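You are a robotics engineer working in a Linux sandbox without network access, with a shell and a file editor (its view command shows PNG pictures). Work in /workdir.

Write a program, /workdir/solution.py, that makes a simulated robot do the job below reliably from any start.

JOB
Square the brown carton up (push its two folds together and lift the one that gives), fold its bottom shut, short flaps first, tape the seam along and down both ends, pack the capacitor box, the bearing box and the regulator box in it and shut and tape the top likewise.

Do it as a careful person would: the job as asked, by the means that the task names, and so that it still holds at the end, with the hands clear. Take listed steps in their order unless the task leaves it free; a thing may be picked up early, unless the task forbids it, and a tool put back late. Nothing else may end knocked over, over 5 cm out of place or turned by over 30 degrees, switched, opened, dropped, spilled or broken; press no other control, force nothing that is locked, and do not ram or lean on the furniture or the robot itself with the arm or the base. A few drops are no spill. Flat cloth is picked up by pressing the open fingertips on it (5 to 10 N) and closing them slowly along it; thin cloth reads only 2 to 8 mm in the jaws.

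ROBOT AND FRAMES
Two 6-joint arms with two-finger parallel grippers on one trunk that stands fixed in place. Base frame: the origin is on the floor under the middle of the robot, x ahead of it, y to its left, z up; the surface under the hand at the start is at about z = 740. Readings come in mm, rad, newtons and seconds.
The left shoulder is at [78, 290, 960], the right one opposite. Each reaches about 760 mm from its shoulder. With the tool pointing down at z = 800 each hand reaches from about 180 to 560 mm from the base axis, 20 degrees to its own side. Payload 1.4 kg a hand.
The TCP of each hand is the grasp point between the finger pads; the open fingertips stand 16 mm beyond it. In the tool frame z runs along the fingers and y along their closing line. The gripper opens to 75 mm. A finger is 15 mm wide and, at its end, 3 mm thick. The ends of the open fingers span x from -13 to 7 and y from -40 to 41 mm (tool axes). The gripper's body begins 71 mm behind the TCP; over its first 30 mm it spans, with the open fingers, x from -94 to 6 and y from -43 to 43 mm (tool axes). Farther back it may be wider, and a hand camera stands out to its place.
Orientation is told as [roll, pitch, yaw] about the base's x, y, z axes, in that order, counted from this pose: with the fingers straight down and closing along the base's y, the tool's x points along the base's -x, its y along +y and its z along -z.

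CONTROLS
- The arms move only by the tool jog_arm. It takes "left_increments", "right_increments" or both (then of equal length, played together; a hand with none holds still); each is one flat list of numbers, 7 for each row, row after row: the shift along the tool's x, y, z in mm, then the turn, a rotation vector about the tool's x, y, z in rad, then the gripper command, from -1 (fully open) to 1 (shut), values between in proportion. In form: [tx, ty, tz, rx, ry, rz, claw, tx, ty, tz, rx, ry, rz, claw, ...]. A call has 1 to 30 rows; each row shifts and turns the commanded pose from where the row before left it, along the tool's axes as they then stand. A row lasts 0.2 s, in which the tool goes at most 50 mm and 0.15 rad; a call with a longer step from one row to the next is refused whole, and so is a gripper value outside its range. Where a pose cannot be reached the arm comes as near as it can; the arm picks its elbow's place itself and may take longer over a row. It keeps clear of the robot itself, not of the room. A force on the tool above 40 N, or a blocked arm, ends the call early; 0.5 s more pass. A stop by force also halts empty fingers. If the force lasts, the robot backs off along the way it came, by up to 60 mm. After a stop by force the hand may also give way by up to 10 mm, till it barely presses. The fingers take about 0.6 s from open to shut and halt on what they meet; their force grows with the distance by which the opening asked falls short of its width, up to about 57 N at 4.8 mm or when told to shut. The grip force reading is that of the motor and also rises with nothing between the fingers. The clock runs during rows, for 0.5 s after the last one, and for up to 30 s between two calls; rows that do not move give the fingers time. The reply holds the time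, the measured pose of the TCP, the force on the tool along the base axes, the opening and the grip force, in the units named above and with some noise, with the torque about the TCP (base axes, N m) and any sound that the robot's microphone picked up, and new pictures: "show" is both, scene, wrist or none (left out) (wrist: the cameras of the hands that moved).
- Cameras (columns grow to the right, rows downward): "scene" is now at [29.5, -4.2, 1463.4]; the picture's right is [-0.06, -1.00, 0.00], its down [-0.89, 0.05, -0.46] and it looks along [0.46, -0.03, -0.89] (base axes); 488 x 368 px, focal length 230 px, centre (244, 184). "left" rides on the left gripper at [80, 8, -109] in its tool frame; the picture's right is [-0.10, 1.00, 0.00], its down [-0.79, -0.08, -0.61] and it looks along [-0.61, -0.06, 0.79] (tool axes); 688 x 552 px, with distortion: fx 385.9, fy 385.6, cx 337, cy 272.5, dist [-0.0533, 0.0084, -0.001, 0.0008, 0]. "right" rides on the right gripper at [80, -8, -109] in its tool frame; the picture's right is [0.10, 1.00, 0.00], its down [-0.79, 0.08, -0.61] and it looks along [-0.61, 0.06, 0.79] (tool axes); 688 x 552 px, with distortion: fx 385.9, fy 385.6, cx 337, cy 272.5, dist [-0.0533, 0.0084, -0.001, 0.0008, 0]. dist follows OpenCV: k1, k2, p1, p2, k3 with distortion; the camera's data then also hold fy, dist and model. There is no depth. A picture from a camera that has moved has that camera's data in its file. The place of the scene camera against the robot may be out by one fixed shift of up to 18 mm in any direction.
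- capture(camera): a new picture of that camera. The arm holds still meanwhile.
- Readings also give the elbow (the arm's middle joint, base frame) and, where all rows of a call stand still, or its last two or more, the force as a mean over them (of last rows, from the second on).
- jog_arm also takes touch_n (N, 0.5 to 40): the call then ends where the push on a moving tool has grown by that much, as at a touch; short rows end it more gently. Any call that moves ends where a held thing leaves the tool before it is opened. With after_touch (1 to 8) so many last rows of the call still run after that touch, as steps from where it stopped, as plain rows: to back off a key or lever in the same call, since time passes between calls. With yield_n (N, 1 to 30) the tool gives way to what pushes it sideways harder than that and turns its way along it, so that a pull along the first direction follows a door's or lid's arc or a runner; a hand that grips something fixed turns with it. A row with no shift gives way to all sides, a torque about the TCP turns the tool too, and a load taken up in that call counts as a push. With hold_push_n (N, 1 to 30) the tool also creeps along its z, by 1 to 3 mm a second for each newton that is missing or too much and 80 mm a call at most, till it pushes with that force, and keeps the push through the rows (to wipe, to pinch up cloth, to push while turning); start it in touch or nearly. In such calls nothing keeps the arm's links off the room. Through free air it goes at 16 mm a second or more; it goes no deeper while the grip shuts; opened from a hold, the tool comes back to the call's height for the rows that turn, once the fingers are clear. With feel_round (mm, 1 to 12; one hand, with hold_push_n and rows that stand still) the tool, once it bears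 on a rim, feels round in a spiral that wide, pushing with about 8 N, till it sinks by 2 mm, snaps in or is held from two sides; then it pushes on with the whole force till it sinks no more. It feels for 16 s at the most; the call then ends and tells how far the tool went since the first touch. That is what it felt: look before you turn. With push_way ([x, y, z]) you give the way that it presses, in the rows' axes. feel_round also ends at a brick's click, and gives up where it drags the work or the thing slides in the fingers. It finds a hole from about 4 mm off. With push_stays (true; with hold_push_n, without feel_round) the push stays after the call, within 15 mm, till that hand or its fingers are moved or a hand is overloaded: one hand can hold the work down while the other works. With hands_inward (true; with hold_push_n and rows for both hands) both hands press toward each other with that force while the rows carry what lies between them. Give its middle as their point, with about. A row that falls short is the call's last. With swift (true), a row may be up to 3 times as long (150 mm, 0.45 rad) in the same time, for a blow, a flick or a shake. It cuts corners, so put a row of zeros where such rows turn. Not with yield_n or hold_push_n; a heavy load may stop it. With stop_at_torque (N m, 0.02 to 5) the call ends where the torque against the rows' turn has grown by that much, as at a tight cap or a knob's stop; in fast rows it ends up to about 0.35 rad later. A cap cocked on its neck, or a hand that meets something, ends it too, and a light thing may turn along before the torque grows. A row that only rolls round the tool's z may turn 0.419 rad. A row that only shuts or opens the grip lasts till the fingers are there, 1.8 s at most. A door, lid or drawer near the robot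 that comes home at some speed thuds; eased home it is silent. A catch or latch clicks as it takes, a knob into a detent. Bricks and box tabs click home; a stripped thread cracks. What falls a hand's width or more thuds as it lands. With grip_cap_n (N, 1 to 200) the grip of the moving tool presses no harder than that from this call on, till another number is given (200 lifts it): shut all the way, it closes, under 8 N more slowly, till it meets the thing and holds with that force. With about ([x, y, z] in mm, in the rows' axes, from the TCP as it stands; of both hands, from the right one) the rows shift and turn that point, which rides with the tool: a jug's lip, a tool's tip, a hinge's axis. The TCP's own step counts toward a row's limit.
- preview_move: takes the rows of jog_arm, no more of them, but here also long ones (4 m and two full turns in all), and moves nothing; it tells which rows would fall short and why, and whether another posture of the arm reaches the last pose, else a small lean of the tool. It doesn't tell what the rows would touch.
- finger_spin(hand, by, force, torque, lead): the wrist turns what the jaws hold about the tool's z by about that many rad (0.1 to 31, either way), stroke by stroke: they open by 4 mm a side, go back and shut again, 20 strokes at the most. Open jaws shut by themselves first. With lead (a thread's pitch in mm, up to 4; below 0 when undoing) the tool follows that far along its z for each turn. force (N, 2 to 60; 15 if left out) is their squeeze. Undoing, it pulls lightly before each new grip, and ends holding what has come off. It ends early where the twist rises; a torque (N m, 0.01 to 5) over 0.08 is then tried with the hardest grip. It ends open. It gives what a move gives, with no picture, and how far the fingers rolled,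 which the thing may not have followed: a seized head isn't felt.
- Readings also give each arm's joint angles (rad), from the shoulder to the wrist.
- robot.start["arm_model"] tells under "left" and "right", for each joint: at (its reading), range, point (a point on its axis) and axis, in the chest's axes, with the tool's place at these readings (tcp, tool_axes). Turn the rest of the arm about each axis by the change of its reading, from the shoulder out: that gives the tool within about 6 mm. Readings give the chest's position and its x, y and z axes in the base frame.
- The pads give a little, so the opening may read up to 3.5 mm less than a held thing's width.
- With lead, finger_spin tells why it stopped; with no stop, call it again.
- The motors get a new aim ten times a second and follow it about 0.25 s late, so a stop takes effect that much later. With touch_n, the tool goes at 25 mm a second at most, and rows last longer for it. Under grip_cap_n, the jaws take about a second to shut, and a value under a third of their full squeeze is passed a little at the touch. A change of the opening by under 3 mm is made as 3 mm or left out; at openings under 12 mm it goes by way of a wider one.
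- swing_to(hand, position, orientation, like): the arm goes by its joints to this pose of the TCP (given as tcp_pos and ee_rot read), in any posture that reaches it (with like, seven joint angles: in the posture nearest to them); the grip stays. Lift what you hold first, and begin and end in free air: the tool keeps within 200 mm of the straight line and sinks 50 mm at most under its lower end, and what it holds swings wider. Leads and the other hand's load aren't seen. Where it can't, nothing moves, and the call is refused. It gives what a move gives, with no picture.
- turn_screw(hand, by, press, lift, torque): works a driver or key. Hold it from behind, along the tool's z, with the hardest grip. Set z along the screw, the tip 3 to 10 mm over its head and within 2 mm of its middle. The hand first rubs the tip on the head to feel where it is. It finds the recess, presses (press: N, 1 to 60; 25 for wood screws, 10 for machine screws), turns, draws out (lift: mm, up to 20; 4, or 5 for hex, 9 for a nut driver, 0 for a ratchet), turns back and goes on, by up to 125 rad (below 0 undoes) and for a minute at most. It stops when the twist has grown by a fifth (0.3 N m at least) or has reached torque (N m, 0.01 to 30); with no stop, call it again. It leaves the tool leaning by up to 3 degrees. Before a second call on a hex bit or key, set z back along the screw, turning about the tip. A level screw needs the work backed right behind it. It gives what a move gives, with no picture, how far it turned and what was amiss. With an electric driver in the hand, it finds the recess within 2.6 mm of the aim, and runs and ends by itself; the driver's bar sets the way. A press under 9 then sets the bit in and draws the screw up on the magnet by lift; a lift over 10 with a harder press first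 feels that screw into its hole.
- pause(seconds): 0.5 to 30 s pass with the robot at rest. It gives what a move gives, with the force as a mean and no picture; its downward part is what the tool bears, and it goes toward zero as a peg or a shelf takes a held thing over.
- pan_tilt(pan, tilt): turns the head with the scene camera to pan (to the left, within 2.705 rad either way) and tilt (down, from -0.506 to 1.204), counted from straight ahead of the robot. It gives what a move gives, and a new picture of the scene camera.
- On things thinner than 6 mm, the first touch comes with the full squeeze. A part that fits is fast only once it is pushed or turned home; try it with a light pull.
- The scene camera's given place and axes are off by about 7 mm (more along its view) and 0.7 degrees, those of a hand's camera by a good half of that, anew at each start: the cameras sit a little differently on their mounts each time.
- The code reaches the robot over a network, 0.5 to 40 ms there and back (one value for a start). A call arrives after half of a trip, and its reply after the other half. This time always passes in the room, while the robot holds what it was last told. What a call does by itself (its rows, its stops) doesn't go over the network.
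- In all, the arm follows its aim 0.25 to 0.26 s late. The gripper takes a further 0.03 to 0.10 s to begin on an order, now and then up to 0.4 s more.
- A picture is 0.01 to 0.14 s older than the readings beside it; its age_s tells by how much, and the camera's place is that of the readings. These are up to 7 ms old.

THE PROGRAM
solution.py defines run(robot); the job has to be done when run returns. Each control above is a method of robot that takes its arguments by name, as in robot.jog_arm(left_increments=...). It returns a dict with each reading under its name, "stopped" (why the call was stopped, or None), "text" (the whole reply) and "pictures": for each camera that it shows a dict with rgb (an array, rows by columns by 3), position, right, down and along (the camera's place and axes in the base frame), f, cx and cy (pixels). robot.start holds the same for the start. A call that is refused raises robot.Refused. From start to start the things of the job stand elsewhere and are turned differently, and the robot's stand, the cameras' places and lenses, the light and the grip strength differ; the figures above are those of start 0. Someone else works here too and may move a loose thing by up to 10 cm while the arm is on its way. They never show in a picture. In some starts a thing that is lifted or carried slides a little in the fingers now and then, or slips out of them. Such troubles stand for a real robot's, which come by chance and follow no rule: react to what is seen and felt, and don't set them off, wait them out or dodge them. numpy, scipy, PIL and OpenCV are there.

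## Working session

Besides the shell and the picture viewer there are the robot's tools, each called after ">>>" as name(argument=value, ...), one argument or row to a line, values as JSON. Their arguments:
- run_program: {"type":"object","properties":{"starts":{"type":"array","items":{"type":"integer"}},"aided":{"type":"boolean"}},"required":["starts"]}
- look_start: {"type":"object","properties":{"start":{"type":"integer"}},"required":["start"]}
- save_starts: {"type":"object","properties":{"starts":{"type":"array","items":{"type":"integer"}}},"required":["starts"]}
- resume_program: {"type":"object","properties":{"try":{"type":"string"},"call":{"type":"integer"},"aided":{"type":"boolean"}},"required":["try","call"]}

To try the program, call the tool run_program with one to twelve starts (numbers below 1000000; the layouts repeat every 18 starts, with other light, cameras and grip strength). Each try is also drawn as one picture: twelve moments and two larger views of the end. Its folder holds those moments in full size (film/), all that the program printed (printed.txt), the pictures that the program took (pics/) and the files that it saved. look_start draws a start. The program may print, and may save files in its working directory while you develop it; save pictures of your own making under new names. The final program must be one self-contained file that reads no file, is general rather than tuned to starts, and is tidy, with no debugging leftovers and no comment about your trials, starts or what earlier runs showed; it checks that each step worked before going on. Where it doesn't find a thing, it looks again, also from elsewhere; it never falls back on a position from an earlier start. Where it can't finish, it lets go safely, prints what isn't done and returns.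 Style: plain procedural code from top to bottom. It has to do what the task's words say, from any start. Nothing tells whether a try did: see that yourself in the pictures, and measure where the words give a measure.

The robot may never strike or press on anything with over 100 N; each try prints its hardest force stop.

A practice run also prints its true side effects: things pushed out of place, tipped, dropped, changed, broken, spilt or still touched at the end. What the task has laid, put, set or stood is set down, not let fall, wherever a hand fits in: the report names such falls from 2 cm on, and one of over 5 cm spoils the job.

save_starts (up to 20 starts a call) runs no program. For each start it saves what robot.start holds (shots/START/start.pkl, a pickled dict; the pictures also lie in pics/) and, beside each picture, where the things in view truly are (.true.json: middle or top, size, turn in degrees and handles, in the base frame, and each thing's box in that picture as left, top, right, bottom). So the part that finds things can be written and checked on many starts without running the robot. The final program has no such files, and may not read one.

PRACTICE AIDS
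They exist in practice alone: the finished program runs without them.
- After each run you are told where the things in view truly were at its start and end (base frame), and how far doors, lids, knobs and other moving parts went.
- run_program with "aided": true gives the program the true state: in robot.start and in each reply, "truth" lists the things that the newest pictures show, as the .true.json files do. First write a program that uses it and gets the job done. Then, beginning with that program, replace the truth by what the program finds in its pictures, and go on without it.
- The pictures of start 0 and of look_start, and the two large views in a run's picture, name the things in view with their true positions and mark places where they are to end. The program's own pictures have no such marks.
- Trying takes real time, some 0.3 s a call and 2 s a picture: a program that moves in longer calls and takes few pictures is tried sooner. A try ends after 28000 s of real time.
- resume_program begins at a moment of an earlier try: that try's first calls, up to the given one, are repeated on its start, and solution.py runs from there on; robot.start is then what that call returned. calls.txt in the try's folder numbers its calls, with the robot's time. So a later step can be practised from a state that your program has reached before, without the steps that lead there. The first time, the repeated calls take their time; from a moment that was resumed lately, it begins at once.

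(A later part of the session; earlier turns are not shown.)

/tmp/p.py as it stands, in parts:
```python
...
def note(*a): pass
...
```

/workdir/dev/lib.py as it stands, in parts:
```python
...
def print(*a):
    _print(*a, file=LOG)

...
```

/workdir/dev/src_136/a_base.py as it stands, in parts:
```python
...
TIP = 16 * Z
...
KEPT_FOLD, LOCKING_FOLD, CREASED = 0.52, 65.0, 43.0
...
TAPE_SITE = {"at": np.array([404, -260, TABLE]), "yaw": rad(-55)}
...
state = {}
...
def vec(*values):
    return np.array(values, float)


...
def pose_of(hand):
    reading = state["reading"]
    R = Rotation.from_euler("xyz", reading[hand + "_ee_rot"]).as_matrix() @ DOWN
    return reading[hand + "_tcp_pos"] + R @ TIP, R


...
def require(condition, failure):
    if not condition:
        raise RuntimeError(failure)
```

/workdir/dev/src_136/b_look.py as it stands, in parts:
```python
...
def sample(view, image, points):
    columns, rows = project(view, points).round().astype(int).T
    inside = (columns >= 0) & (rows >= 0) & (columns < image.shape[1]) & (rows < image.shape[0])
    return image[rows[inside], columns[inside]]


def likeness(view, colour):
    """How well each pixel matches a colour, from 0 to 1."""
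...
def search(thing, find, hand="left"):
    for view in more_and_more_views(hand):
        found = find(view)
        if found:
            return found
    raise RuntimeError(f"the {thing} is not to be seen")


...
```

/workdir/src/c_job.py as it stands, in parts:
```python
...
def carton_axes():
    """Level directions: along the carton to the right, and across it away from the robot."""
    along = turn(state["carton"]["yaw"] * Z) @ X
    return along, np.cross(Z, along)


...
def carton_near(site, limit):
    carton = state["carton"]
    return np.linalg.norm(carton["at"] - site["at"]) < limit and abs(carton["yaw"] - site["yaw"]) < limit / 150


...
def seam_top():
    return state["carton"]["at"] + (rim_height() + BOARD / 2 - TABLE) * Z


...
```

View /workdir/pics/s.png

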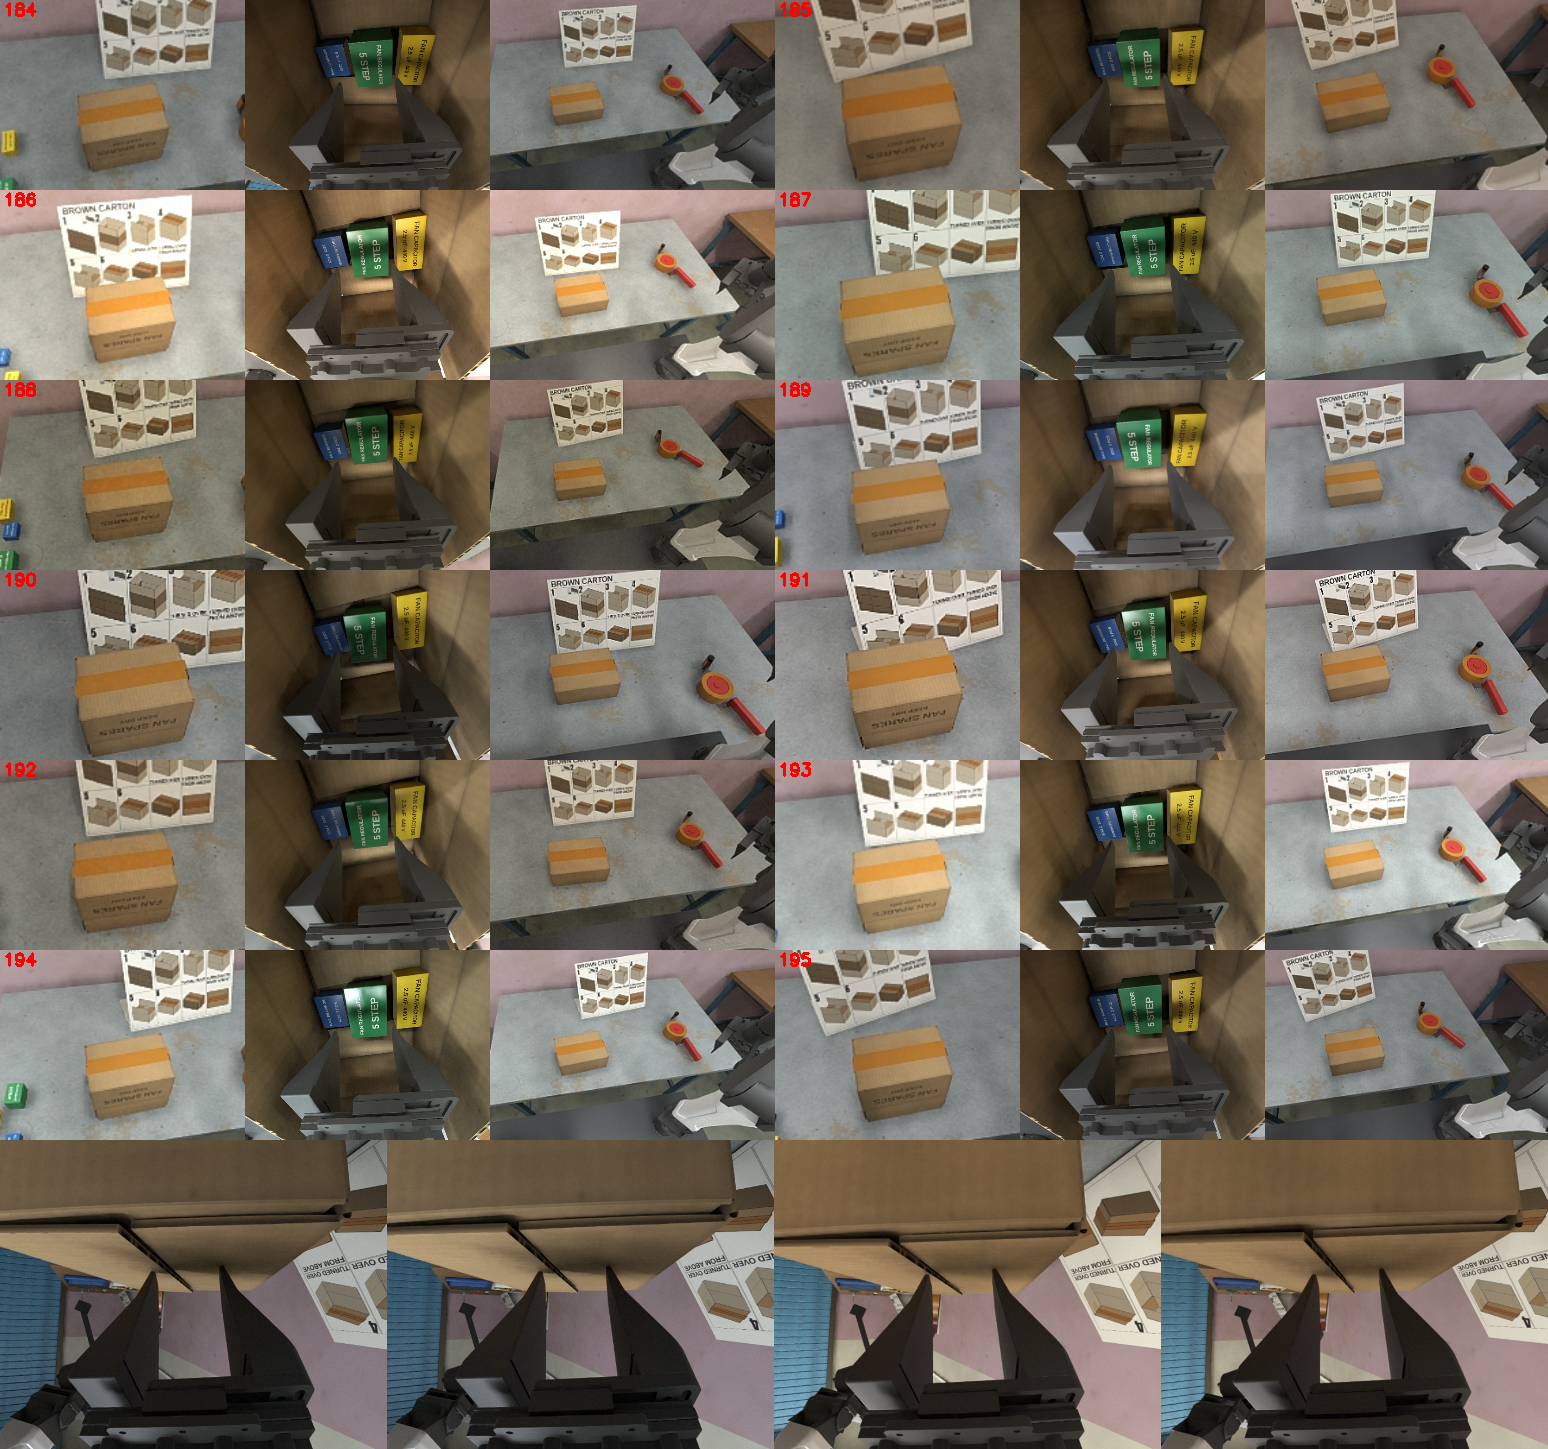

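```bash
cd /workdir/src; ./sub c_job.py <<'E'
    """A long flap that a finger has missed casts a shade, or fills the space above the top beside the left hand."""
    (tip, R), (along, across) = pose_of("left"), carton_axes()
    beside = tip + vec(*itertools.product(range(60, 101, 4), range(0, 37, 4))) @ vec(side * across, Z)
    filled = np.sum(sample(view, np.maximum(likeness(view, "card"), likeness(view, "shade")), beside)) / len(beside)
    note("filled", side, filled) if filled > 0.55 else None
    return filled > 0.85 or shade_around(view, tip + R @ TIP - 25 * along + 35 * side * across, 20) > 0.08
===>
    """A long flap that a finger has missed fills the space above the top beside the left hand."""
    beside = vec(*itertools.product(range(60, 101, 4), range(0, 37, 4))) @ vec(side * carton_axes()[1], Z)
    filled = sample(view, np.maximum(likeness(view, "card"), likeness(view, "shade")), pose_of("left")[0] + beside)
    note("filled", side, float(np.sum(filled) / len(beside)))
    return np.sum(filled) > 0.75 * len(beside)
=====
def shade_around(view, middle, reach):
    """The dark share of a level square."""
    square = vec(*itertools.product(np.linspace(-reach, reach, 15), repeat=2)) @ carton_axes()
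    note("shade", np.sum(sample(view, likeness(view, "shade"), middle + square)) / len(square))
    return np.sum(sample(view, likeness(view, "shade"), middle + square)) / len(square)


def seam_offset():
===>
def seam_offset():
=====
    angle = CREASED if shade_around(view, seam_top(), 60) > 0.04 else 90.0
===>
    middle = seam_top() + vec(*itertools.product(np.linspace(-60, 60, 15), repeat=2)) @ carton_axes()
    angle = CREASED if np.sum(sample(view, likeness(view, "shade"), middle)) > 0.04 * len(middle) else 90.0
E
cat > ../dev/miss.py <<'E'
_pf=press_flaps; FORCED=[-19,19,-23]
def press_flaps():
    forced=bool(FORCED)
    if forced: state['seam correction']=FORCED.pop(0)
    _pf()
    require(not forced,'forced, but shut')
E
EXTRA=../dev/miss.py NODRY=1 ./mk 9
```

```text
(no output)
```

>>> run_program(
  starts=[137,220007,186],
  aided=true,
)

```text
start 137: the program ran to its end; ended at 565 s after 374 calls; force stops 0; side effects: pk gun is still touched; picture: runs/137_start137/film.png
truly, at the start (base frame, mm): brown carton middle [340.0, -143.0, 742.0], turned -88.0 degrees; capacitor box middle [232.0, 101.0, 758.0], turned -39.0 degrees; brown carton inside top [296.0, -145.0, 818.0], turned -88.0 degrees; bearing box middle [504.0, 117.0, 754.0], turned 130.0 degrees; regulator box middle [437.0, 233.0, 762.0], turned -48.0 degrees; brown carton front bottom flap middle [251.0, -147.0, 742.0], turned to 0.0 degrees (shut 90.0, open 0.0); brown carton left bottom flap middle [254.0, -112.0, 748.0], turned to 0.0 degrees (shut 90.0, open 0.0); brown carton left wall middle [339.0, -108.0, 748.0], turned to 2.0 degrees (shut 90.0, open 0.0); brown carton back bottom flap middle [258.0, -297.0, 751.0], turned to 0.0 degrees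 (shut 90.0, open 0.0); brown carton back wall middle [346.0, -293.0, 751.0], turned to 178.0 degrees (shut 90.0, open 0.0); brown carton left top flap middle [423.0, -105.0, 748.0], turned to 0.0 degrees (shut 90.0, open 0.0); brown carton front top flap middle [429.0, -140.0, 742.0], turned to 0.0 degrees (shut 90.0, open 0.0); brown carton back top flap middle [435.0, -289.0, 751.0], turned to 0.0 degrees (shut 90.0, open 0.0)
truly, at the end (base frame, mm): brown carton middle [337.0, -297.0, 866.0], turned -58.0 degrees; capacitor box middle [381.0, 321.0, 758.0], turned -2.0 degrees; brown carton inside top [402.0, -256.0, 911.0], turned -58.0 degrees; bearing box middle [277.0, 389.0, 754.0], turned 147.0 degrees; regulator box middle [276.0, 284.0, 762.0], turned -4.0 degrees; red tape gun middle [461.0, -533.0, 942.0], turned 20.0 degrees; brown carton right wall middle [464.0, -353.0, 866.0], turned to 87.4 degrees (shut 90.0, open 0.0); brown carton right bottom flap middle [445.0, -320.0, 913.0], turned to 90.1 degrees (shut 90.0, open 0.0); brown carton front bottom flap middle [370.0, -276.0, 917.0], turned to 90.3 degrees (shut 90.0, open 0.0); brown carton back bottom flap middle [438.0, -240.0, 917.0], turned to 90.3 degrees (shut 90.0, open 0.0); brown carton back wall middle [471.0, -220.0, 866.0], turned to 92.6 degrees (shut 90.0, open 0.0); brown carton front top flap middle [338.0, -296.0, 778.0], turned to 0.9 degrees (shut 90.0, open 0.0); brown carton left bottom flap middle [363.0, -197.0, 910.0], turned to 94.6 degrees (shut 90.0, open 0.0); brown carton left wall middle [344.0, -164.0, 866.0], turned to 87.4 degrees (shut 90.0, open 0.0); brown carton left top flap middle [345.0, -164.0, 782.0], turned to 1.0 degrees (shut 90.0, open 0.0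); carton leaflet middle [710.0, -177.0, 873.0], turned -77.0 degrees
truly, parts that move: brown carton front bottom flap turns from 90 (shut) to 0 (open) degrees: 0 at the start, -6.1 to 90.3 on the way, 90.3 at the end; brown carton left bottom flap turns from 90 (shut) to 0 (open) degrees: 0 at the start, -0.4 to 172 on the way, 94.6 at the end; brown carton left wall turns from 90 (shut) to 0 (open) degrees: 2 at the start, 2 to 135 on the way, 87.4 at the end; brown carton back bottom flap turns from 90 (shut) to 0 (open) degrees: 0 at the start, -6 to 90.3 on the way, 90.3 at the end; brown carton back wall turns from 90 (shut) to 0 (open) degrees: 178 at the start, 45 to 178 on the way, 92.6 at the end; brown carton left top flap turns from 90 (shut) to 0 (open) degrees: 0 at the start, 0 to 3.2 on the way, 1 at the end; brown carton front top flap turns from 90 (shut) to 0 (open) degrees: 0 at the start, -2.3 to 3.2 on the way, 0.9 at the end; brown carton back top flap turns from 90 (shut) to 0 (open) degrees: 0 at the start, -0.6 to 12.8 on the way, -0.1 at the end

start 220007: the program ran to its end; ended at 736 s after 515 calls; force stops 0; side effects: spares back bottom is still touched; pk gun is still touched; picture: runs/137_start220007/film.png
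truly, at the start (base frame, mm): brown carton middle [340.0, -143.0, 742.0], turned -88.0 degrees; capacitor box middle [232.0, 101.0, 758.0], turned -39.0 degrees; brown carton inside top [296.0, -145.0, 818.0], turned -88.0 degrees; bearing box middle [504.0, 117.0, 754.0], turned 130.0 degrees; regulator box middle [437.0, 233.0, 762.0], turned -48.0 degrees; brown carton left wall middle [339.0, -108.0, 748.0], turned to 2.0 degrees (shut 90.0, open 0.0); brown carton front top flap middle [429.0, -140.0, 742.0], turned to 0.0 degrees (shut 90.0, open 0.0); brown carton left top flap middle [423.0, -105.0, 748.0], turned to 0.0 degrees (shut 90.0, open 0.0); brown carton back wall middle [346.0, -293.0, 751.0], turned to 178.0 degrees (shut 90.0, open 0.0); brown carton left bottom flap middle [254.0, -112.0, 748.0], turned to 0.0 degrees (shut 90.0, open 0.0); brown carton front bottom flap middle [251.0, -147.0, 742.0], turned to 0.0 degrees (shut 90.0, open 0.0); brown carton back top flap middle [435.0, -289.0, 751.0], turned to 0.0 degrees (shut 90.0, open 0.0); brown carton back bottom flap middle [258.0, -297.0, 751.0], turned to 0.0 degrees (shut 90.0, open 0.0); carton leaflet middle [710.0, -177.0, 873.0], turned -77.0 degrees; red tape gun middle [367.0, -548.0, 769.0], turned 3.0 degrees
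truly, at the end (base frame, mm): brown carton middle [343.0, -293.0, 866.0], turned -60.0 degrees; capacitor box middle [384.0, 325.0, 758.0], turned -31.0 degrees; brown carton inside top [409.0, -254.0, 911.0], turned -60.0 degrees; bearing box middle [280.0, 388.0, 754.0], turned 147.0 degrees; regulator box middle [280.0, 281.0, 762.0], turned -4.0 degrees; brown carton left bottom flap middle [372.0, -194.0, 910.0], turned to 95.3 degrees (shut 90.0, open 0.0); brown carton back bottom flap middle [445.0, -240.0, 917.0], turned to 90.3 degrees (shut 90.0, open 0.0); red tape gun middle [286.0, -66.0, 1018.0], turned -59.0 degrees; brown carton left wall middle [354.0, -160.0, 866.0], turned to 87.4 degrees (shut 90.0, open 0.0); brown carton back wall middle [478.0, -221.0, 866.0], turned to 92.6 degrees (shut 90.0, open 0.0); brown carton front bottom flap middle [376.0, -274.0, 917.0], turned to 90.3 degrees (shut 90.0, open 0.0); brown carton left top flap middle [354.0, -161.0, 782.0], turned to 1.0 degrees (shut 90.0, open 0.0); brown carton front top flap middle [344.0, -292.0, 778.0], turned to 1.9 degrees (shut 90.0, open 0.0); carton leaflet middle [710.0, -177.0, 873.0], turned -77.0 degrees
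truly, parts that move: brown carton left wall turns from 90 (shut) to 0 (open) degrees: 2 at the start, 2 to 135 on the way, 87.4 at the end; brown carton front top flap turns from 90 (shut) to 0 (open) degrees: 0 at the start, -2.3 to 2.7 on the way, 1.9 at the end; brown carton left top flap turns from 90 (shut) to 0 (open) degrees: 0 at the start, 0 to 3.2 on the way, 1 at the end; brown carton back wall turns from 90 (shut) to 0 (open) degrees: 178 at the start, 45 to 178 on the way, 92.6 at the end; brown carton left bottom flap turns from 90 (shut) to 0 (open) degrees: 0 at the start, 0 to 172 on the way, 95.3 at the end; brown carton front bottom flap turns from 90 (shut) to 0 (open) degrees: 0 at the start, -6 to 90.4 on the way, 90.3 at the end; brown carton back top flap turns from 90 (shut) to 0 (open) degrees: 0 at the start, -0.6 to 2.6 on the way, 2.2 at the end; brown carton back bottom flap turns from 90 (shut) to 0 (open) degrees: 0 at the start, -5 to 90.3 on the way, 90.3 at the end

start 186: the program ran to its end; ended at 622 s after 416 calls; force stops 0; side effects: pk gun is still touched; picture: runs/137_start186/film.png
truly, at the start (base frame, mm): brown carton middle [375.0, -150.0, 742.0], turned -81.0 degrees; capacitor box middle [348.0, 160.0, 758.0], turned -73.0 degrees; brown carton inside top [331.0, -157.0, 818.0], turned -81.0 degrees; bearing box middle [414.0, 45.0, 754.0], turned 22.0 degrees; regulator box middle [502.0, 148.0, 762.0], turned 177.0 degrees; brown carton left bottom flap middle [285.0, -129.0, 748.0], turned to 0.0 degrees (shut 90.0, open 0.0); brown carton front bottom flap middle [287.0, -164.0, 742.0], turned to 0.0 degrees (shut 90.0, open 0.0); brown carton left wall middle [369.0, -115.0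, 748.0], turned to 2.0 degrees (shut 90.0, open 0.0); brown carton back bottom flap middle [311.0, -312.0, 751.0], turned to 0.0 degrees (shut 90.0, open 0.0); brown carton back wall middle [399.0, -298.0, 751.0], turned to 178.0 degrees (shut 90.0, open 0.0); brown carton left top flap middle [453.0, -101.0, 748.0], turned to 0.0 degrees (shut 90.0, open 0.0); brown carton front top flap middle [463.0, -135.0, 742.0], turned to 0.0 degrees (shut 90.0, open 0.0); brown carton back top flap middle [487.0, -283.0, 751.0], turned to 0.0 degrees (shut 90.0, open 0.0)
truly, at the end (base frame, mm): brown carton middle [342.0, -300.0, 866.0], turned -56.0 degrees; capacitor box middle [312.0, 282.0, 758.0], turned -6.0 degrees; brown carton inside top [406.0, -257.0, 911.0], turned -56.0 degrees; bearing box middle [407.0, 321.0, 754.0], turned -6.0 degrees; regulator box middle [310.0, 391.0, 762.0], turned 175.0 degrees; red tape gun middle [465.0, -533.0, 944.0], turned 66.0 degrees; brown carton right wall middle [470.0, -352.0, 866.0], turned to 87.4 degrees (shut 90.0, open 0.0); brown carton right bottom flap middle [450.0, -320.0, 910.0], turned to 95.2 degrees (shut 90.0, open 0.0); brown carton front bottom flap middle [374.0, -279.0, 917.0], turned to 90.4 degrees (shut 90.0, open 0.0); brown carton back bottom flap middle [441.0, -241.0, 917.0], turned to 90.5 degrees (shut 90.0, open 0.0); brown carton back wall middle [473.0, -219.0, 866.0], turned to 92.6 degrees (shut 90.0, open 0.0); brown carton front top flap middle [343.0, -300.0, 778.0], turned to 0.8 degrees (shut 90.0, open 0.0); brown carton left bottom flap middle [365.0, -199.0, 910.0], turned to 95.1 degrees (shut 90.0, open 0.0); brown carton left wall middle [345.0, -167.0, 866.0], turned to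 87.4 degrees (shut 90.0, open 0.0); brown carton left top flap middle [345.0, -168.0, 782.0], turned to 0.9 degrees (shut 90.0, open 0.0)
truly, parts that move: brown carton left bottom flap turns from 90 (shut) to 0 (open) degrees: 0 at the start, 0 to 172 on the way, 95.1 at the end; brown carton front bottom flap turns from 90 (shut) to 0 (open) degrees: 0 at the start, -11.3 to 90.5 on the way, 90.4 at the end; brown carton left wall turns from 90 (shut) to 0 (open) degrees: 2 at the start, 2 to 135 on the way, 87.4 at the end; brown carton back bottom flap turns from 90 (shut) to 0 (open) degrees: 0 at the start, -6.3 to 90.5 on the way, 90.5 at the end; brown carton back wall turns from 90 (shut) to 0 (open) degrees: 178 at the start, 45 to 178 on the way, 92.6 at the end; brown carton left top flap turns from 90 (shut) to 0 (open) degrees: 0 at the start, 0 to 3.8 on the way, 0.9 at the end; brown carton front top flap turns from 90 (shut) to 0 (open) degrees: 0 at the start, -3.2 to 6.8 on the way, 0.8 at the end; brown carton back top flap turns from 90 (shut) to 0 (open) degrees: 0 at the start, -1 to 4.8 on the way, -0.2 at the end
```

```bash
cd /workdir; for f in runs/137_*/log.txt; do echo $f; awk '/== tape the/{p=1} p' $f | grep "filled\|!!\|failed\|== \|Error" | cut -c1-70; done
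```

```text
runs/137_start137/log.txt
  203 == tape the bottom t=303 real=289 | w=87 bb=46 bf=41 bl=95 br=90
  239 filled -1 0.33 | w=87 bb=90 bf=86 bl=95 br=90 [ 406. -256.  866.
  239 filled 1 0.14 | w=87 bb=90 bf=86 bl=95 br=90 [ 406. -256.  866.]
  239 !! forced, but shut 42.2 21.8 | w=87 bb=90 bf=86 bl=95 br=90 [ 4
  259 filled -1 0.98 | w=88 bb=65 bf=50 bl=95 br=90 tb=13 [ 426. -241.
  259 filled 1 0.35 | w=88 bb=65 bf=50 bl=95 br=90 tb=13 [ 426. -241. 
  259 !! the long flaps did not shut 43.0 21.8 | w=88 bb=65 bf=50 bl=9
  281 filled -1 0.27 | w=87 bb=52 bf=56 bl=95 br=90 [ 422. -242.  867.
  281 filled 1 0.67 | w=87 bb=52 bf=56 bl=95 br=90 [ 422. -242.  867.]
  281 !! the long flaps did not shut 42.8 21.8 | w=87 bb=52 bf=56 bl=9
  328 filled -1 0.28 | w=87 bb=90 bf=88 bl=95 br=90 [ 404. -258.  866.
  328 filled 1 0.13 | w=87 bb=90 bf=88 bl=95 br=90 [ 404. -258.  866.]
  374 == lay the tape gun down after the bottom t=565 real=555 | w=87 
runs/137_start186/log.txt
  233 == tape the bottom t=345 real=334 | w=87 bb=48 bf=41 bl=95 br=95
  247 filled -1 0.09 | w=87 bb=48 bf=43 bl=95 br=95 [ 435. -249.  867.
  247 filled 1 0.9 | w=87 bb=48 bf=43 bl=95 br=95 [ 435. -249.  867.] 
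  247 !! the long flaps did not shut 41.8 22.0 | w=87 bb=48 bf=43 bl=9
  291 filled -1 0.96 | w=87 bb=66 bf=43 bl=95 br=95 [ 415. -251.  875.
  291 filled 1 0.22 | w=87 bb=66 bf=43 bl=95 br=95 [ 415. -251.  875.]
  291 !! the long flaps did not shut 42.1 22.0 | w=87 bb=66 bf=43 bl=9
  317 filled -1 0.05 | w=87 bb=48 bf=44 bl=95 br=95 [ 422. -242.  866.
  317 filled 1 0.84 | w=87 bb=48 bf=44 bl=95 br=95 [ 422. -242.  866.]
  317 !! the long flaps did not shut 41.4 22.0 | w=87 bb=48 bf=44 bl=9
  365 filled -1 0.14 | w=87 bb=90 bf=90 bl=95 [ 406. -258.  866.] yaw 
  365 filled 1 0.04 | w=87 bb=90 bf=90 bl=95 [ 406. -258.  866.] yaw -
  416 == lay the tape gun down after the bottom t=622 real=609 | w=87 
runs/137_start220007/log.txt
  203 == tape the bottom t=305 real=297 | w=87 bb=46 bf=41 bl=96 br=90
  239 filled -1 0.36 | w=87 bb=90 bf=86 bl=96 br=90 [ 406. -258.  866.
  239 filled 1 0.15 | w=87 bb=90 bf=86 bl=96 br=90 [ 406. -258.  866.]
  239 !! forced, but shut 42.4 21.6 | w=87 bb=90 bf=86 bl=96 br=90 [ 4
  261 filled -1 1.0 | w=87 bb=49 bf=50 bl=95 br=90 [ 406. -251.  869.]
  261 filled 1 0.26 | w=87 bb=49 bf=50 bl=95 br=90 [ 406. -251.  869.]
  261 !! the long flaps did not shut 43.2 21.6 | w=87 bb=49 bf=50 bl=9
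  284 filled -1 0.25 | w=87 bb=53 bf=62 bl=95 br=90 tf=2 [ 415. -247. 
  284 filled 1 0.61 | w=87 bb=53 bf=62 bl=95 br=90 tf=2 [ 415. -247.  
  284 !! the long flaps did not shut 43.6 21.6 | w=87 bb=53 bf=62 bl=9
  305 filled -1 0.28 | w=87 bb=90 bf=89 bl=95 br=90 [ 417. -247.  866.
  305 filled 1 0.09 | w=87 bb=90 bf=89 bl=95 br=90 [ 417. -247.  866.]
  338 !! a move fell short 0.0 22.0 | w=87 bb=90 bf=90 bl=95 br=90 tf=
  360 filled -1 0.38 | w=87 bb=90 bf=90 bl=95 [ 415. -248.  866.] yaw 
  360 filled 1 0.18 | w=87 bb=90 bf=90 bl=95 [ 415. -248.  866.] yaw -
  396 !! a move fell short 0.0 22.0 | w=87 bb=90 bf=90 bl=95 tf=2 [ 41
  419 filled -1 0.33 | w=87 bb=90 bf=90 bl=95 [ 414. -255.  866.] yaw 
  419 filled 1 0.18 | w=87 bb=90 bf=90 bl=95 [ 414. -255.  866.] yaw -
  452 !! a move fell short 0.0 22.0 | w=87 bb=90 bf=90 bl=95 tf=2 [ 41
  453 !! a move fell short 0.0 21.6 | w=87 bb=90 bf=90 bl=95 tf=2 [ 41
  454 !! a move fell short 0.0 21.6 | w=87 bb=90 bf=90 bl=95 tf=2 [ 41
  477 filled -1 0.45 | w=87 bb=90 bf=90 bl=95 [ 412. -256.  866.] yaw 
  477 filled 1 0.18 | w=87 bb=90 bf=90 bl=95 [ 412. -256.  866.] yaw -
  515 !! a move fell short 0.0 21.6 | w=87 bb=90 bf=90 bl=95 tf=2 [ 41
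require:329 < move:261 < roll:1411 < finish_tape:1577 < tape_seam:1622
  515 failed | w=87 bb=90 bf=90 bl=95 tf=2 [ 411. -257.  866.] yaw -59
```

```bash
cd /workdir; grep "##" runs/137_start220007/log.txt | grep -v "rip'\]" | cut -c1-230 | tail -12; awk '$1>=325 && $1<=338' runs/137_start220007/log.txt | cut -c1-150; echo; awk '$1>=508' runs/137_start220007/log.txt | grep roll | cut -c1-150; grep -h "out of reach" runs/1[0-3]*/log.txt | sed 's/^ *## [0-9]* //; s/row [0-9]*//g; s/short by.*//' | sort | uniq -c | sort -rn | head; sed -n '/^def carrying_gun/,/^def gun_spheres/p' src/c_job.py
```

```text
  ## 396 ['left hand out of reach, approached as far as the arm can: row 2 (row 2: the arm would meet the other arm; short by 15.0 mm and 0.0 rad)', 'the left forearm leant on something, up to 5 N']
  ## 397 ['the left forearm leant on something, up to 5 N']
  ## 398 ['heard: snap']
  ## 452 ['left hand out of reach, approached as far as the arm can: row 2 (row 2: the arm would meet the other arm; short by 6.0 mm and 0.0 rad)', 'the left forearm leant on something, up to 5 N']
  ## 453 ['right hand out of reach, approached as far as the arm can: row 2 (row 2: the arm would meet the other arm; short by 5.0 mm and 0.0 rad)', 'the left forearm leant on something, up to 5 N']
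  ## 454 ['right hand out of reach, approached as far as the arm can: row 2 (row 2: the arm would meet the other arm; short by 6.0 mm and 0.0 rad)']
  ## 455 ['the left forearm leant on something, up to 7 N']
  ## 456 ['heard: snap']
  ## 511 ['the left forearm leant on something, up to 5 N']
  ## 512 ['the left forearm leant on something, up to 4 N']
  ## 514 ['the left forearm leant on something, up to 5 N']
  ## 515 ['right hand out of reach, approached as far as the arm can: row 1 (row 1: the arm would meet the other arm; short by 4.0 mm and 0.0 rad)', 'the left forearm leant on something, up to 5 N']
  325 roll [-30.   3.   9.  -1.   7.] [-2. -1. -2.] heard: rip [ 417. -247.] roller [-33.   4.   3.] lean 8 true [-44.  -3.  12.]
  326 roll [-52.   3.  14.  -0.   7.] [-2. -1. -2.] heard: rip [ 417. -247.] roller [-51.   6.   5.] lean 13 true [-63.   1.  12.]
  327 roll [-58.   3.  28.   0.   7.] [-2. -2. -2.]  [ 417. -247.] roller [-55.   8.   9.] lean 27 true [-67.   2.  13.]
  328 roll [-63.   3.  41.   0.   7.] [-2. -4. -2.]  [ 417. -247.] roller [-60.  10.  13.] lean 40 true [-71.   4.  13.]
  329 roll [-68.   3.  54.   0.   7.] [-2. -5. -2.] heard: rip [ 417. -247.] roller [-66.   9.  16.] lean 53 true [-77.   2.  13.]
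  330 sighted roller [-65.   7.] [-72.   4.] | w=87 bb=90 bf=90 bl=95 br=90 [ 417. -247.  866.] yaw -61 roller [-66.   9.  16.] lean 53 true [-77.   2
  331 roll [-73.  16.  54.   0.   7.] [-2. -5. -2.]  [ 417. -247.] roller [-75.  -5.  17.] lean 54 true [-87.  -9.  13.]
  332 roll [-81.  16.  54.   0.   7.] [-2. -4. -2.]  [ 417. -247.] roller [-81.  -7.  17.] lean 54 true [-92. -12.  13.]
  333 roll [-89.  16.  54.   0.   7.] [-2. -3. -2.] heard: rip [ 417. -247.] roller [-89.  -7.  17.] lean 54 true [-99. -11.  14.]
  334 roll [-97.  16.  54.   0.   7.] [-2. -2. -2.]  [ 417. -247.] roller [-96.  -7.  17.] lean 54 true [-107.  -11.   12.]
  335 roll [-105.   16.   54.    0.    7.] [-2. -3. -2.]  [ 417. -247.] roller [-125.   -1.   -4.] lean 50 true [-139.   -4.   -9.]
  336 roll [-123.  -13.   60.    0.    0.] [ 1. -3. -4.]  [ 417. -247.] roller [-128.   -5.   -9.] lean 59 true [-140.  -10.  -16.]
  338 !! a move fell short 0.0 22.0 | w=87 bb=90 bf=90 bl=95 br=90 tf=2 [ 415. -248.  866.] yaw -61

  508 roll [-110.   12.   54.    0.    7.] [-2. -3. -2.]  [ 412. -256.] roller [-132.    5.   -9.] lean 49 true [-141.    4.  -12.]
  509 roll [-129.  -17.   60.    0.    0.] [ 1. -2. -4.]  [ 412. -256.] roller [-135.   -2.  -13.] lean 59 true [-143.   -3.  -18.]
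  513 roll [-128.  -17.   60.    3.    0.] [  1.   1. -12.]  [ 411. -257.] roller [-119.  -10.   -5.] lean 62 true [-129.  -10.  -11.]
  514 roll [-128.  -17.   60.    3.    0.] [  1.   4. -16.]  [ 411. -257.] roller [-120.   -8.   -9.] lean 62 true [-129.  -10.  -14.]
require:329 < move:261 < roll:1411 < finish_tape:1577 < tape_seam:1622 < attempt:1781 RuntimeError('a move fell short')
      6 ["right hand out of reach, approached as far as the arm can:  (: the arm would meet the robot's body; 
      6 ["left hand out of reach, approached as far as the arm can:  (: the arm would meet the robot's body; 
      3 ['right hand out of reach, approached as far as the arm can:  (: the arm would meet the other arm; 
      3 ['left hand out of reach, approached as far as the arm can:  (: the arm would meet the other arm; 
      2 ["right hand out of reach, approached as far as the arm can:  (: the arm can't take that pose from this posture; 
      1 ["left hand out of reach, approached as far as the arm can:  (: the arm can't take that pose from this posture; 
def carrying_gun(pose, force=0 * Z):
    """The aim that holds the gun at the hand's pose and presses its roller with a force."""
    G = pose[1] @ state["gun in hand"][1].T
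    origin = pose[0] - G @ state["gun in hand"][0]
    moment = np.cross(G @ (ROLLER - GUN_BALANCE), force) / 1000
    return loaded("right", pose, GUN_WEIGHT * Z + force, origin + G @ GUN_BALANCE, moment)


def gun_aim(roller, along, lean, force=0 * Z):
    """The aim for the gun upright on its roller, with its handle leaning against the carton's direction."""
    down = blend(-Z, along, lean)
    G = axes(np.cross(down, blend(along, Z, lean)), down)
    tip, R = state["gun in hand"]
    return carrying_gun((roller + G @ (tip - ROLLER), G @ R), force)


def gun_waiting(height=45):
    return gun_aim(vec(450, -485, TABLE + height), turn(rad(-70) * Z) @ X, 0)


def gun_spheres(pose):
```

```bash
cd /workdir; python3 - <<'E'
import glob,re,numpy as np,collections
C=collections.defaultdict(lambda:[0,0])
for f in sorted(glob.glob('runs/1[0-3]*/log.txt')):
    y=None
    for l in open(f):
        if 'sighted roller' in l:
            y=int(re.search(r'yaw (\S+)',l)[1]); C[y][0]+=1
        elif y is not None and 'left forearm leant' in l: C[y][1]+=1; y=None
        elif ' == ' in l: y=None
print(sorted(C.items()))
E
sed -n '/^def crease_long_flap/,/^def gun_grasp/p' src/c_job.py | head -32
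```

```text
[(-61, [3, 2]), (-60, [5, 1]), (-59, [3, 1]), (-58, [4, 0]), (-57, [11, 0]), (-56, [21, 0]), (-55, [25, 0]), (-54, [25, 0]), (-53, [13, 0]), (-52, [10, 0]), (-51, [8, 0]), (-50, [1, 0])]
def crease_long_flap(name):
    """Pinches the left end of a long flap and folds it down, so that it stays leaning over the carton."""
    look_at_carton()
    flaps, side = state["carton"]["flaps"], 1 if name == "far" else -1
    if flaps[name]:
        return
    if clearance(hand_spheres("left", flap_pinch(side, -30, 60, 0), 45), *TRUNK) < 25:
        rest_gun()
        slide_carton(FAR_CREASE_SITE)
    move({"left": route("left", flap_pinch(side, -40, 100, 0)) + [flap_pinch(side, -30, 60, 0)]}, opening=45)
    confirm_carton()

    # Fingers that miss the flap go deeper; those that butt on the other flap's edge take it nearer to its hinge.
    depth, radius = PINCH_DEPTH, 58
    for _ in range(3):
        move({"left": [flap_pinch(side, depth, radius, 0)]}, step=20)
        if grip("left", 0, grip_cap_n=200) < 1:
            depth += 13
        else:
            flaps[name] = roll_long_flap(side, depth, radius)
            depth, radius = depth - 6, 48
        grip("left", 30)
        if flaps[name]:
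            break
    move({"left": [shifted(flap_pinch(side, -27, 60, flaps[name]), 8 * X)]})
    require(flaps[name], f"the {name} long flap did not fold")


# ---------------------------------------------------------------- the tape gun

def gun_grasp(place, yaw):
```

```bash
cd /workdir/src; ./sub c_job.py <<'E'
    if not carton_near(TAPE_SITE, 25):
===>
    if not carton_near(TAPE_SITE, 10):
=====
    return np.sum(filled) > 0.75 * len(beside)
===>
    return np.sum(filled) > 0.6 * len(beside)
E
sed -i 's/FORCED=\[-19,19,-23\]/FORCED=[19,-23]/' ../dev/miss.py; EXTRA=../dev/miss.py NODRY=1 ./mk 9
```

```text
(no output)
```

>>> run_program(
  starts=[220007,191],
  aided=true,
)

```text
start 220007: the program ran to its end; ended at 600 s after 382 calls; force stops 0; side effects: pk gun is still touched; picture: runs/138_start220007/film.png
truly, at the start (base frame, mm): brown carton middle [340.0, -143.0, 742.0], turned -88.0 degrees; capacitor box middle [232.0, 101.0, 758.0], turned -39.0 degrees; brown carton inside top [296.0, -145.0, 818.0], turned -88.0 degrees; bearing box middle [504.0, 117.0, 754.0], turned 130.0 degrees; regulator box middle [437.0, 233.0, 762.0], turned -48.0 degrees; brown carton left wall middle [339.0, -108.0, 748.0], turned to 2.0 degrees (shut 90.0, open 0.0); brown carton front top flap middle [429.0, -140.0, 742.0], turned to 0.0 degrees (shut 90.0, open 0.0); brown carton left top flap middle [423.0, -105.0, 748.0], turned to 0.0 degrees (shut 90.0, open 0.0); brown carton back wall middle [346.0, -293.0, 751.0], turned to 178.0 degrees (shut 90.0, open 0.0); brown carton left bottom flap middle [254.0, -112.0, 748.0], turned to 0.0 degrees (shut 90.0, open 0.0); brown carton front bottom flap middle [251.0,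 -147.0, 742.0], turned to 0.0 degrees (shut 90.0, open 0.0); brown carton back top flap middle [435.0, -289.0, 751.0], turned to 0.0 degrees (shut 90.0, open 0.0); brown carton back bottom flap middle [258.0, -297.0, 751.0], turned to 0.0 degrees (shut 90.0, open 0.0); carton leaflet middle [710.0, -177.0, 873.0], turned -77.0 degrees; red tape gun middle [367.0, -548.0, 769.0], turned 3.0 degrees
truly, at the end (base frame, mm): brown carton middle [335.0, -298.0, 866.0], turned -57.0 degrees; capacitor box middle [381.0, 322.0, 758.0], turned -31.0 degrees; brown carton inside top [399.0, -256.0, 911.0], turned -57.0 degrees; bearing box middle [279.0, 387.0, 754.0], turned 148.0 degrees; regulator box middle [282.0, 281.0, 762.0], turned -4.0 degrees; red tape gun middle [463.0, -536.0, 947.0], turned 67.0 degrees; brown carton right wall middle [463.0, -352.0, 866.0], turned to 87.4 degrees (shut 90.0, open 0.0); brown carton right bottom flap middle [443.0, -319.0, 913.0], turned to 90.1 degrees (shut 90.0, open 0.0); brown carton front bottom flap middle [367.0, -277.0, 917.0], turned to 90.3 degrees (shut 90.0, open 0.0); brown carton back bottom flap middle [435.0, -240.0, 917.0], turned to 90.3 degrees (shut 90.0, open 0.0); brown carton back wall middle [467.0, -219.0, 866.0], turned to 92.6 degrees (shut 90.0, open 0.0); brown carton front top flap middle [336.0, -298.0, 778.0], turned to 0.5 degrees (shut 90.0, open 0.0); brown carton left bottom flap middle [359.0, -198.0, 910.0], turned to 95.4 degrees (shut 90.0, open 0.0); brown carton left wall middle [340.0, -165.0, 866.0], turned to 87.4 degrees (shut 90.0, open 0.0); brown carton left top flap middle [340.0, -166.0, 782.0], turned to 1.1 degrees (shut 90.0, open 0.0); carton leaflet middle [710.0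, -177.0, 873.0], turned -77.0 degrees
truly, parts that move: brown carton left wall turns from 90 (shut) to 0 (open) degrees: 2 at the start, 2 to 135 on the way, 87.4 at the end; brown carton front top flap turns from 90 (shut) to 0 (open) degrees: 0 at the start, -3.2 to 4.9 on the way, 0.5 at the end; brown carton left top flap turns from 90 (shut) to 0 (open) degrees: 0 at the start, 0 to 3 on the way, 1.1 at the end; brown carton back wall turns from 90 (shut) to 0 (open) degrees: 178 at the start, 45 to 178 on the way, 92.6 at the end; brown carton left bottom flap turns from 90 (shut) to 0 (open) degrees: 0 at the start, 0 to 172 on the way, 95.4 at the end; brown carton front bottom flap turns from 90 (shut) to 0 (open) degrees: 0 at the start, -7.2 to 90.3 on the way, 90.3 at the end; brown carton back top flap turns from 90 (shut) to 0 (open) degrees: 0 at the start, -0.4 to 3.7 on the way, -0.2 at the end; brown carton back bottom flap turns from 90 (shut) to 0 (open) degrees: 0 at the start, -6.1 to 90.3 on the way, 90.3 at the end

start 191: the program ran to its end; ended at 617 s after 400 calls; force stops 0; side effects: pk gun is still touched; picture: runs/138_start191/film.png
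truly, at the start (base frame, mm): brown carton middle [340.0, -143.0, 742.0], turned -88.0 degrees; capacitor box middle [232.0, 101.0, 758.0], turned -39.0 degrees; brown carton inside top [296.0, -145.0, 818.0], turned -88.0 degrees; bearing box middle [504.0, 117.0, 754.0], turned 130.0 degrees; regulator box middle [437.0, 233.0, 762.0], turned -48.0 degrees; brown carton left wall middle [339.0, -108.0, 748.0], turned to 2.0 degrees (shut 90.0, open 0.0); brown carton front top flap middle [429.0, -140.0, 742.0], turned to 0.0 degrees (shut 90.0, open 0.0); brown carton left top flap middle [423.0, -105.0, 748.0], turned to 0.0 degrees (shut 90.0, open 0.0); brown carton back wall middle [346.0, -293.0, 751.0], turned to 178.0 degrees (shut 90.0, open 0.0); brown carton left bottom flap middle [254.0, -112.0, 748.0], turned to 0.0 degrees (shut 90.0, open 0.0); brown carton front bottom flap middle [251.0, -147.0, 742.0], turned to 0.0 degrees (shut 90.0, open 0.0); brown carton back top flap middle [435.0, -289.0, 751.0], turned to 0.0 degrees (shut 90.0, open 0.0); brown carton back bottom flap middle [258.0, -297.0, 751.0], turned to 0.0 degrees (shut 90.0, open 0.0); carton leaflet middle [710.0, -177.0, 873.0], turned -77.0 degrees; red tape gun middle [367.0, -548.0, 769.0], turned 3.0 degrees
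truly, at the end (base frame, mm): brown carton middle [343.0, -292.0, 866.0], turned -58.0 degrees; capacitor box middle [387.0, 321.0, 758.0], turned -2.0 degrees; brown carton inside top [408.0, -251.0, 911.0], turned -58.0 degrees; bearing box middle [279.0, 389.0, 754.0], turned 148.0 degrees; regulator box middle [278.0, 281.0, 762.0], turned -4.0 degrees; red tape gun middle [468.0, -536.0, 941.0], turned -37.0 degrees; brown carton right wall middle [469.0, -349.0, 866.0], turned to 87.4 degrees (shut 90.0, open 0.0); brown carton right bottom flap middle [450.0, -316.0, 913.0], turned to 90.6 degrees (shut 90.0, open 0.0); brown carton front bottom flap middle [375.0, -272.0, 917.0], turned to 90.3 degrees (shut 90.0, open 0.0); brown carton back bottom flap middle [444.0, -237.0, 917.0], turned to 90.4 degrees (shut 90.0, open 0.0); brown carton back wall middle [477.0, -216.0, 866.0], turned to 92.6 degrees (shut 90.0, open 0.0); brown carton front top flap middle [344.0, -292.0, 778.0], turned to 1.2 degrees (shut 90.0, open 0.0); brown carton left bottom flap middle [370.0, -192.0, 910.0], turned to 95.0 degrees (shut 90.0, open 0.0); brown carton left wall middle [351.0, -159.0, 866.0], turned to 87.4 degrees (shut 90.0, open 0.0); brown carton left top flap middle [351.0, -160.0, 782.0], turned to 1.1 degrees (shut 90.0, open 0.0); carton leaflet middle [710.0, -177.0, 873.0], turned -77.0 degrees
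truly, parts that move: brown carton left wall turns from 90 (shut) to 0 (open) degrees: 2 at the start, 2 to 135 on the way, 87.4 at the end; brown carton front top flap turns from 90 (shut) to 0 (open) degrees: 0 at the start, -0.9 to 3.7 on the way, 1.2 at the end; brown carton left top flap turns from 90 (shut) to 0 (open) degrees: 0 at the start, 0 to 2.9 on the way, 1.1 at the end; brown carton back wall turns from 90 (shut) to 0 (open) degrees: 178 at the start, 45 to 178 on the way, 92.6 at the end; brown carton left bottom flap turns from 90 (shut) to 0 (open) degrees: 0 at the start, -0.4 to 172 on the way, 95 at the end; brown carton front bottom flap turns from 90 (shut) to 0 (open) degrees: 0 at the start, -6.7 to 90.4 on the way, 90.3 at the end; brown carton back top flap turns from 90 (shut) to 0 (open) degrees: 0 at the start, -0.9 to 3.2 on the way, -0.1 at the end; brown carton back bottom flap turns from 90 (shut) to 0 (open) degrees: 0 at the start, -5.2 to 90.4 on the way, 90.4 at the end
```

```bash
cd /workdir; for f in runs/138_*/log.txt; do echo $f; awk '/== tape the/{p=1} p' $f | grep "filled\|!!\|failed\|== \|Error" | cut -c1-60; done; cd src; ./mkfinal; awk 'length>120' ../solution.py; python3 -m pyflakes ../solution.py 2>&1 | head; cp ../solution.py ../dev/final_139.py; cp -r . ../dev/src_139
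```

```text
runs/138_start191/log.txt
  219 == tape the bottom t=317 real=319 | w=88 bb=46 bf=41 b
  257 filled -1 0.99 | w=87 bb=36 bf=41 bl=95 br=88 [ 389. -
  257 filled 1 0.22 | w=87 bb=36 bf=41 bl=95 br=88 [ 389. -2
  257 !! the long flaps did not shut 43.1 21.8 | w=87 bb=36 
  303 filled -1 0.22 | w=88 bb=48 bf=47 bl=95 br=89 [ 425. -
  303 filled 1 0.79 | w=88 bb=48 bf=47 bl=95 br=89 [ 425. -2
  303 !! the long flaps did not shut 40.9 21.8 | w=88 bb=48 
  348 filled -1 0.37 | w=87 bb=90 bf=90 bl=95 [ 411. -255.  
  348 filled 1 0.13 | w=87 bb=90 bf=90 bl=95 [ 411. -255.  8
  400 == lay the tape gun down after the bottom t=616 real=6
runs/138_start220007/log.txt
  206 == tape the bottom t=308 real=305 | w=87 bb=46 bf=41 b
  243 filled -1 0.96 | w=88 bb=66 bf=40 bl=96 br=89 [ 425. -
  243 filled 1 0.35 | w=88 bb=66 bf=40 bl=96 br=89 [ 425. -2
  243 !! the long flaps did not shut 42.4 21.6 | w=88 bb=66 
  290 filled -1 0.29 | w=87 bb=90 bf=86 bl=95 br=90 [ 407. -
  290 filled 1 0.09 | w=87 bb=90 bf=86 bl=95 br=90 [ 407. -2
  290 !! forced, but shut 42.4 21.6 | w=87 bb=90 bf=86 bl=95
  334 filled -1 0.35 | w=87 bb=90 bf=90 bl=95 [ 401. -258.  
  334 filled 1 0.19 | w=87 bb=90 bf=90 bl=95 [ 401. -258.  8
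  382 == lay the tape gun down after the bottom t=600 real=5
 1798 11095 84173 ../solution.py
python3.13: No module named pyflakes
```

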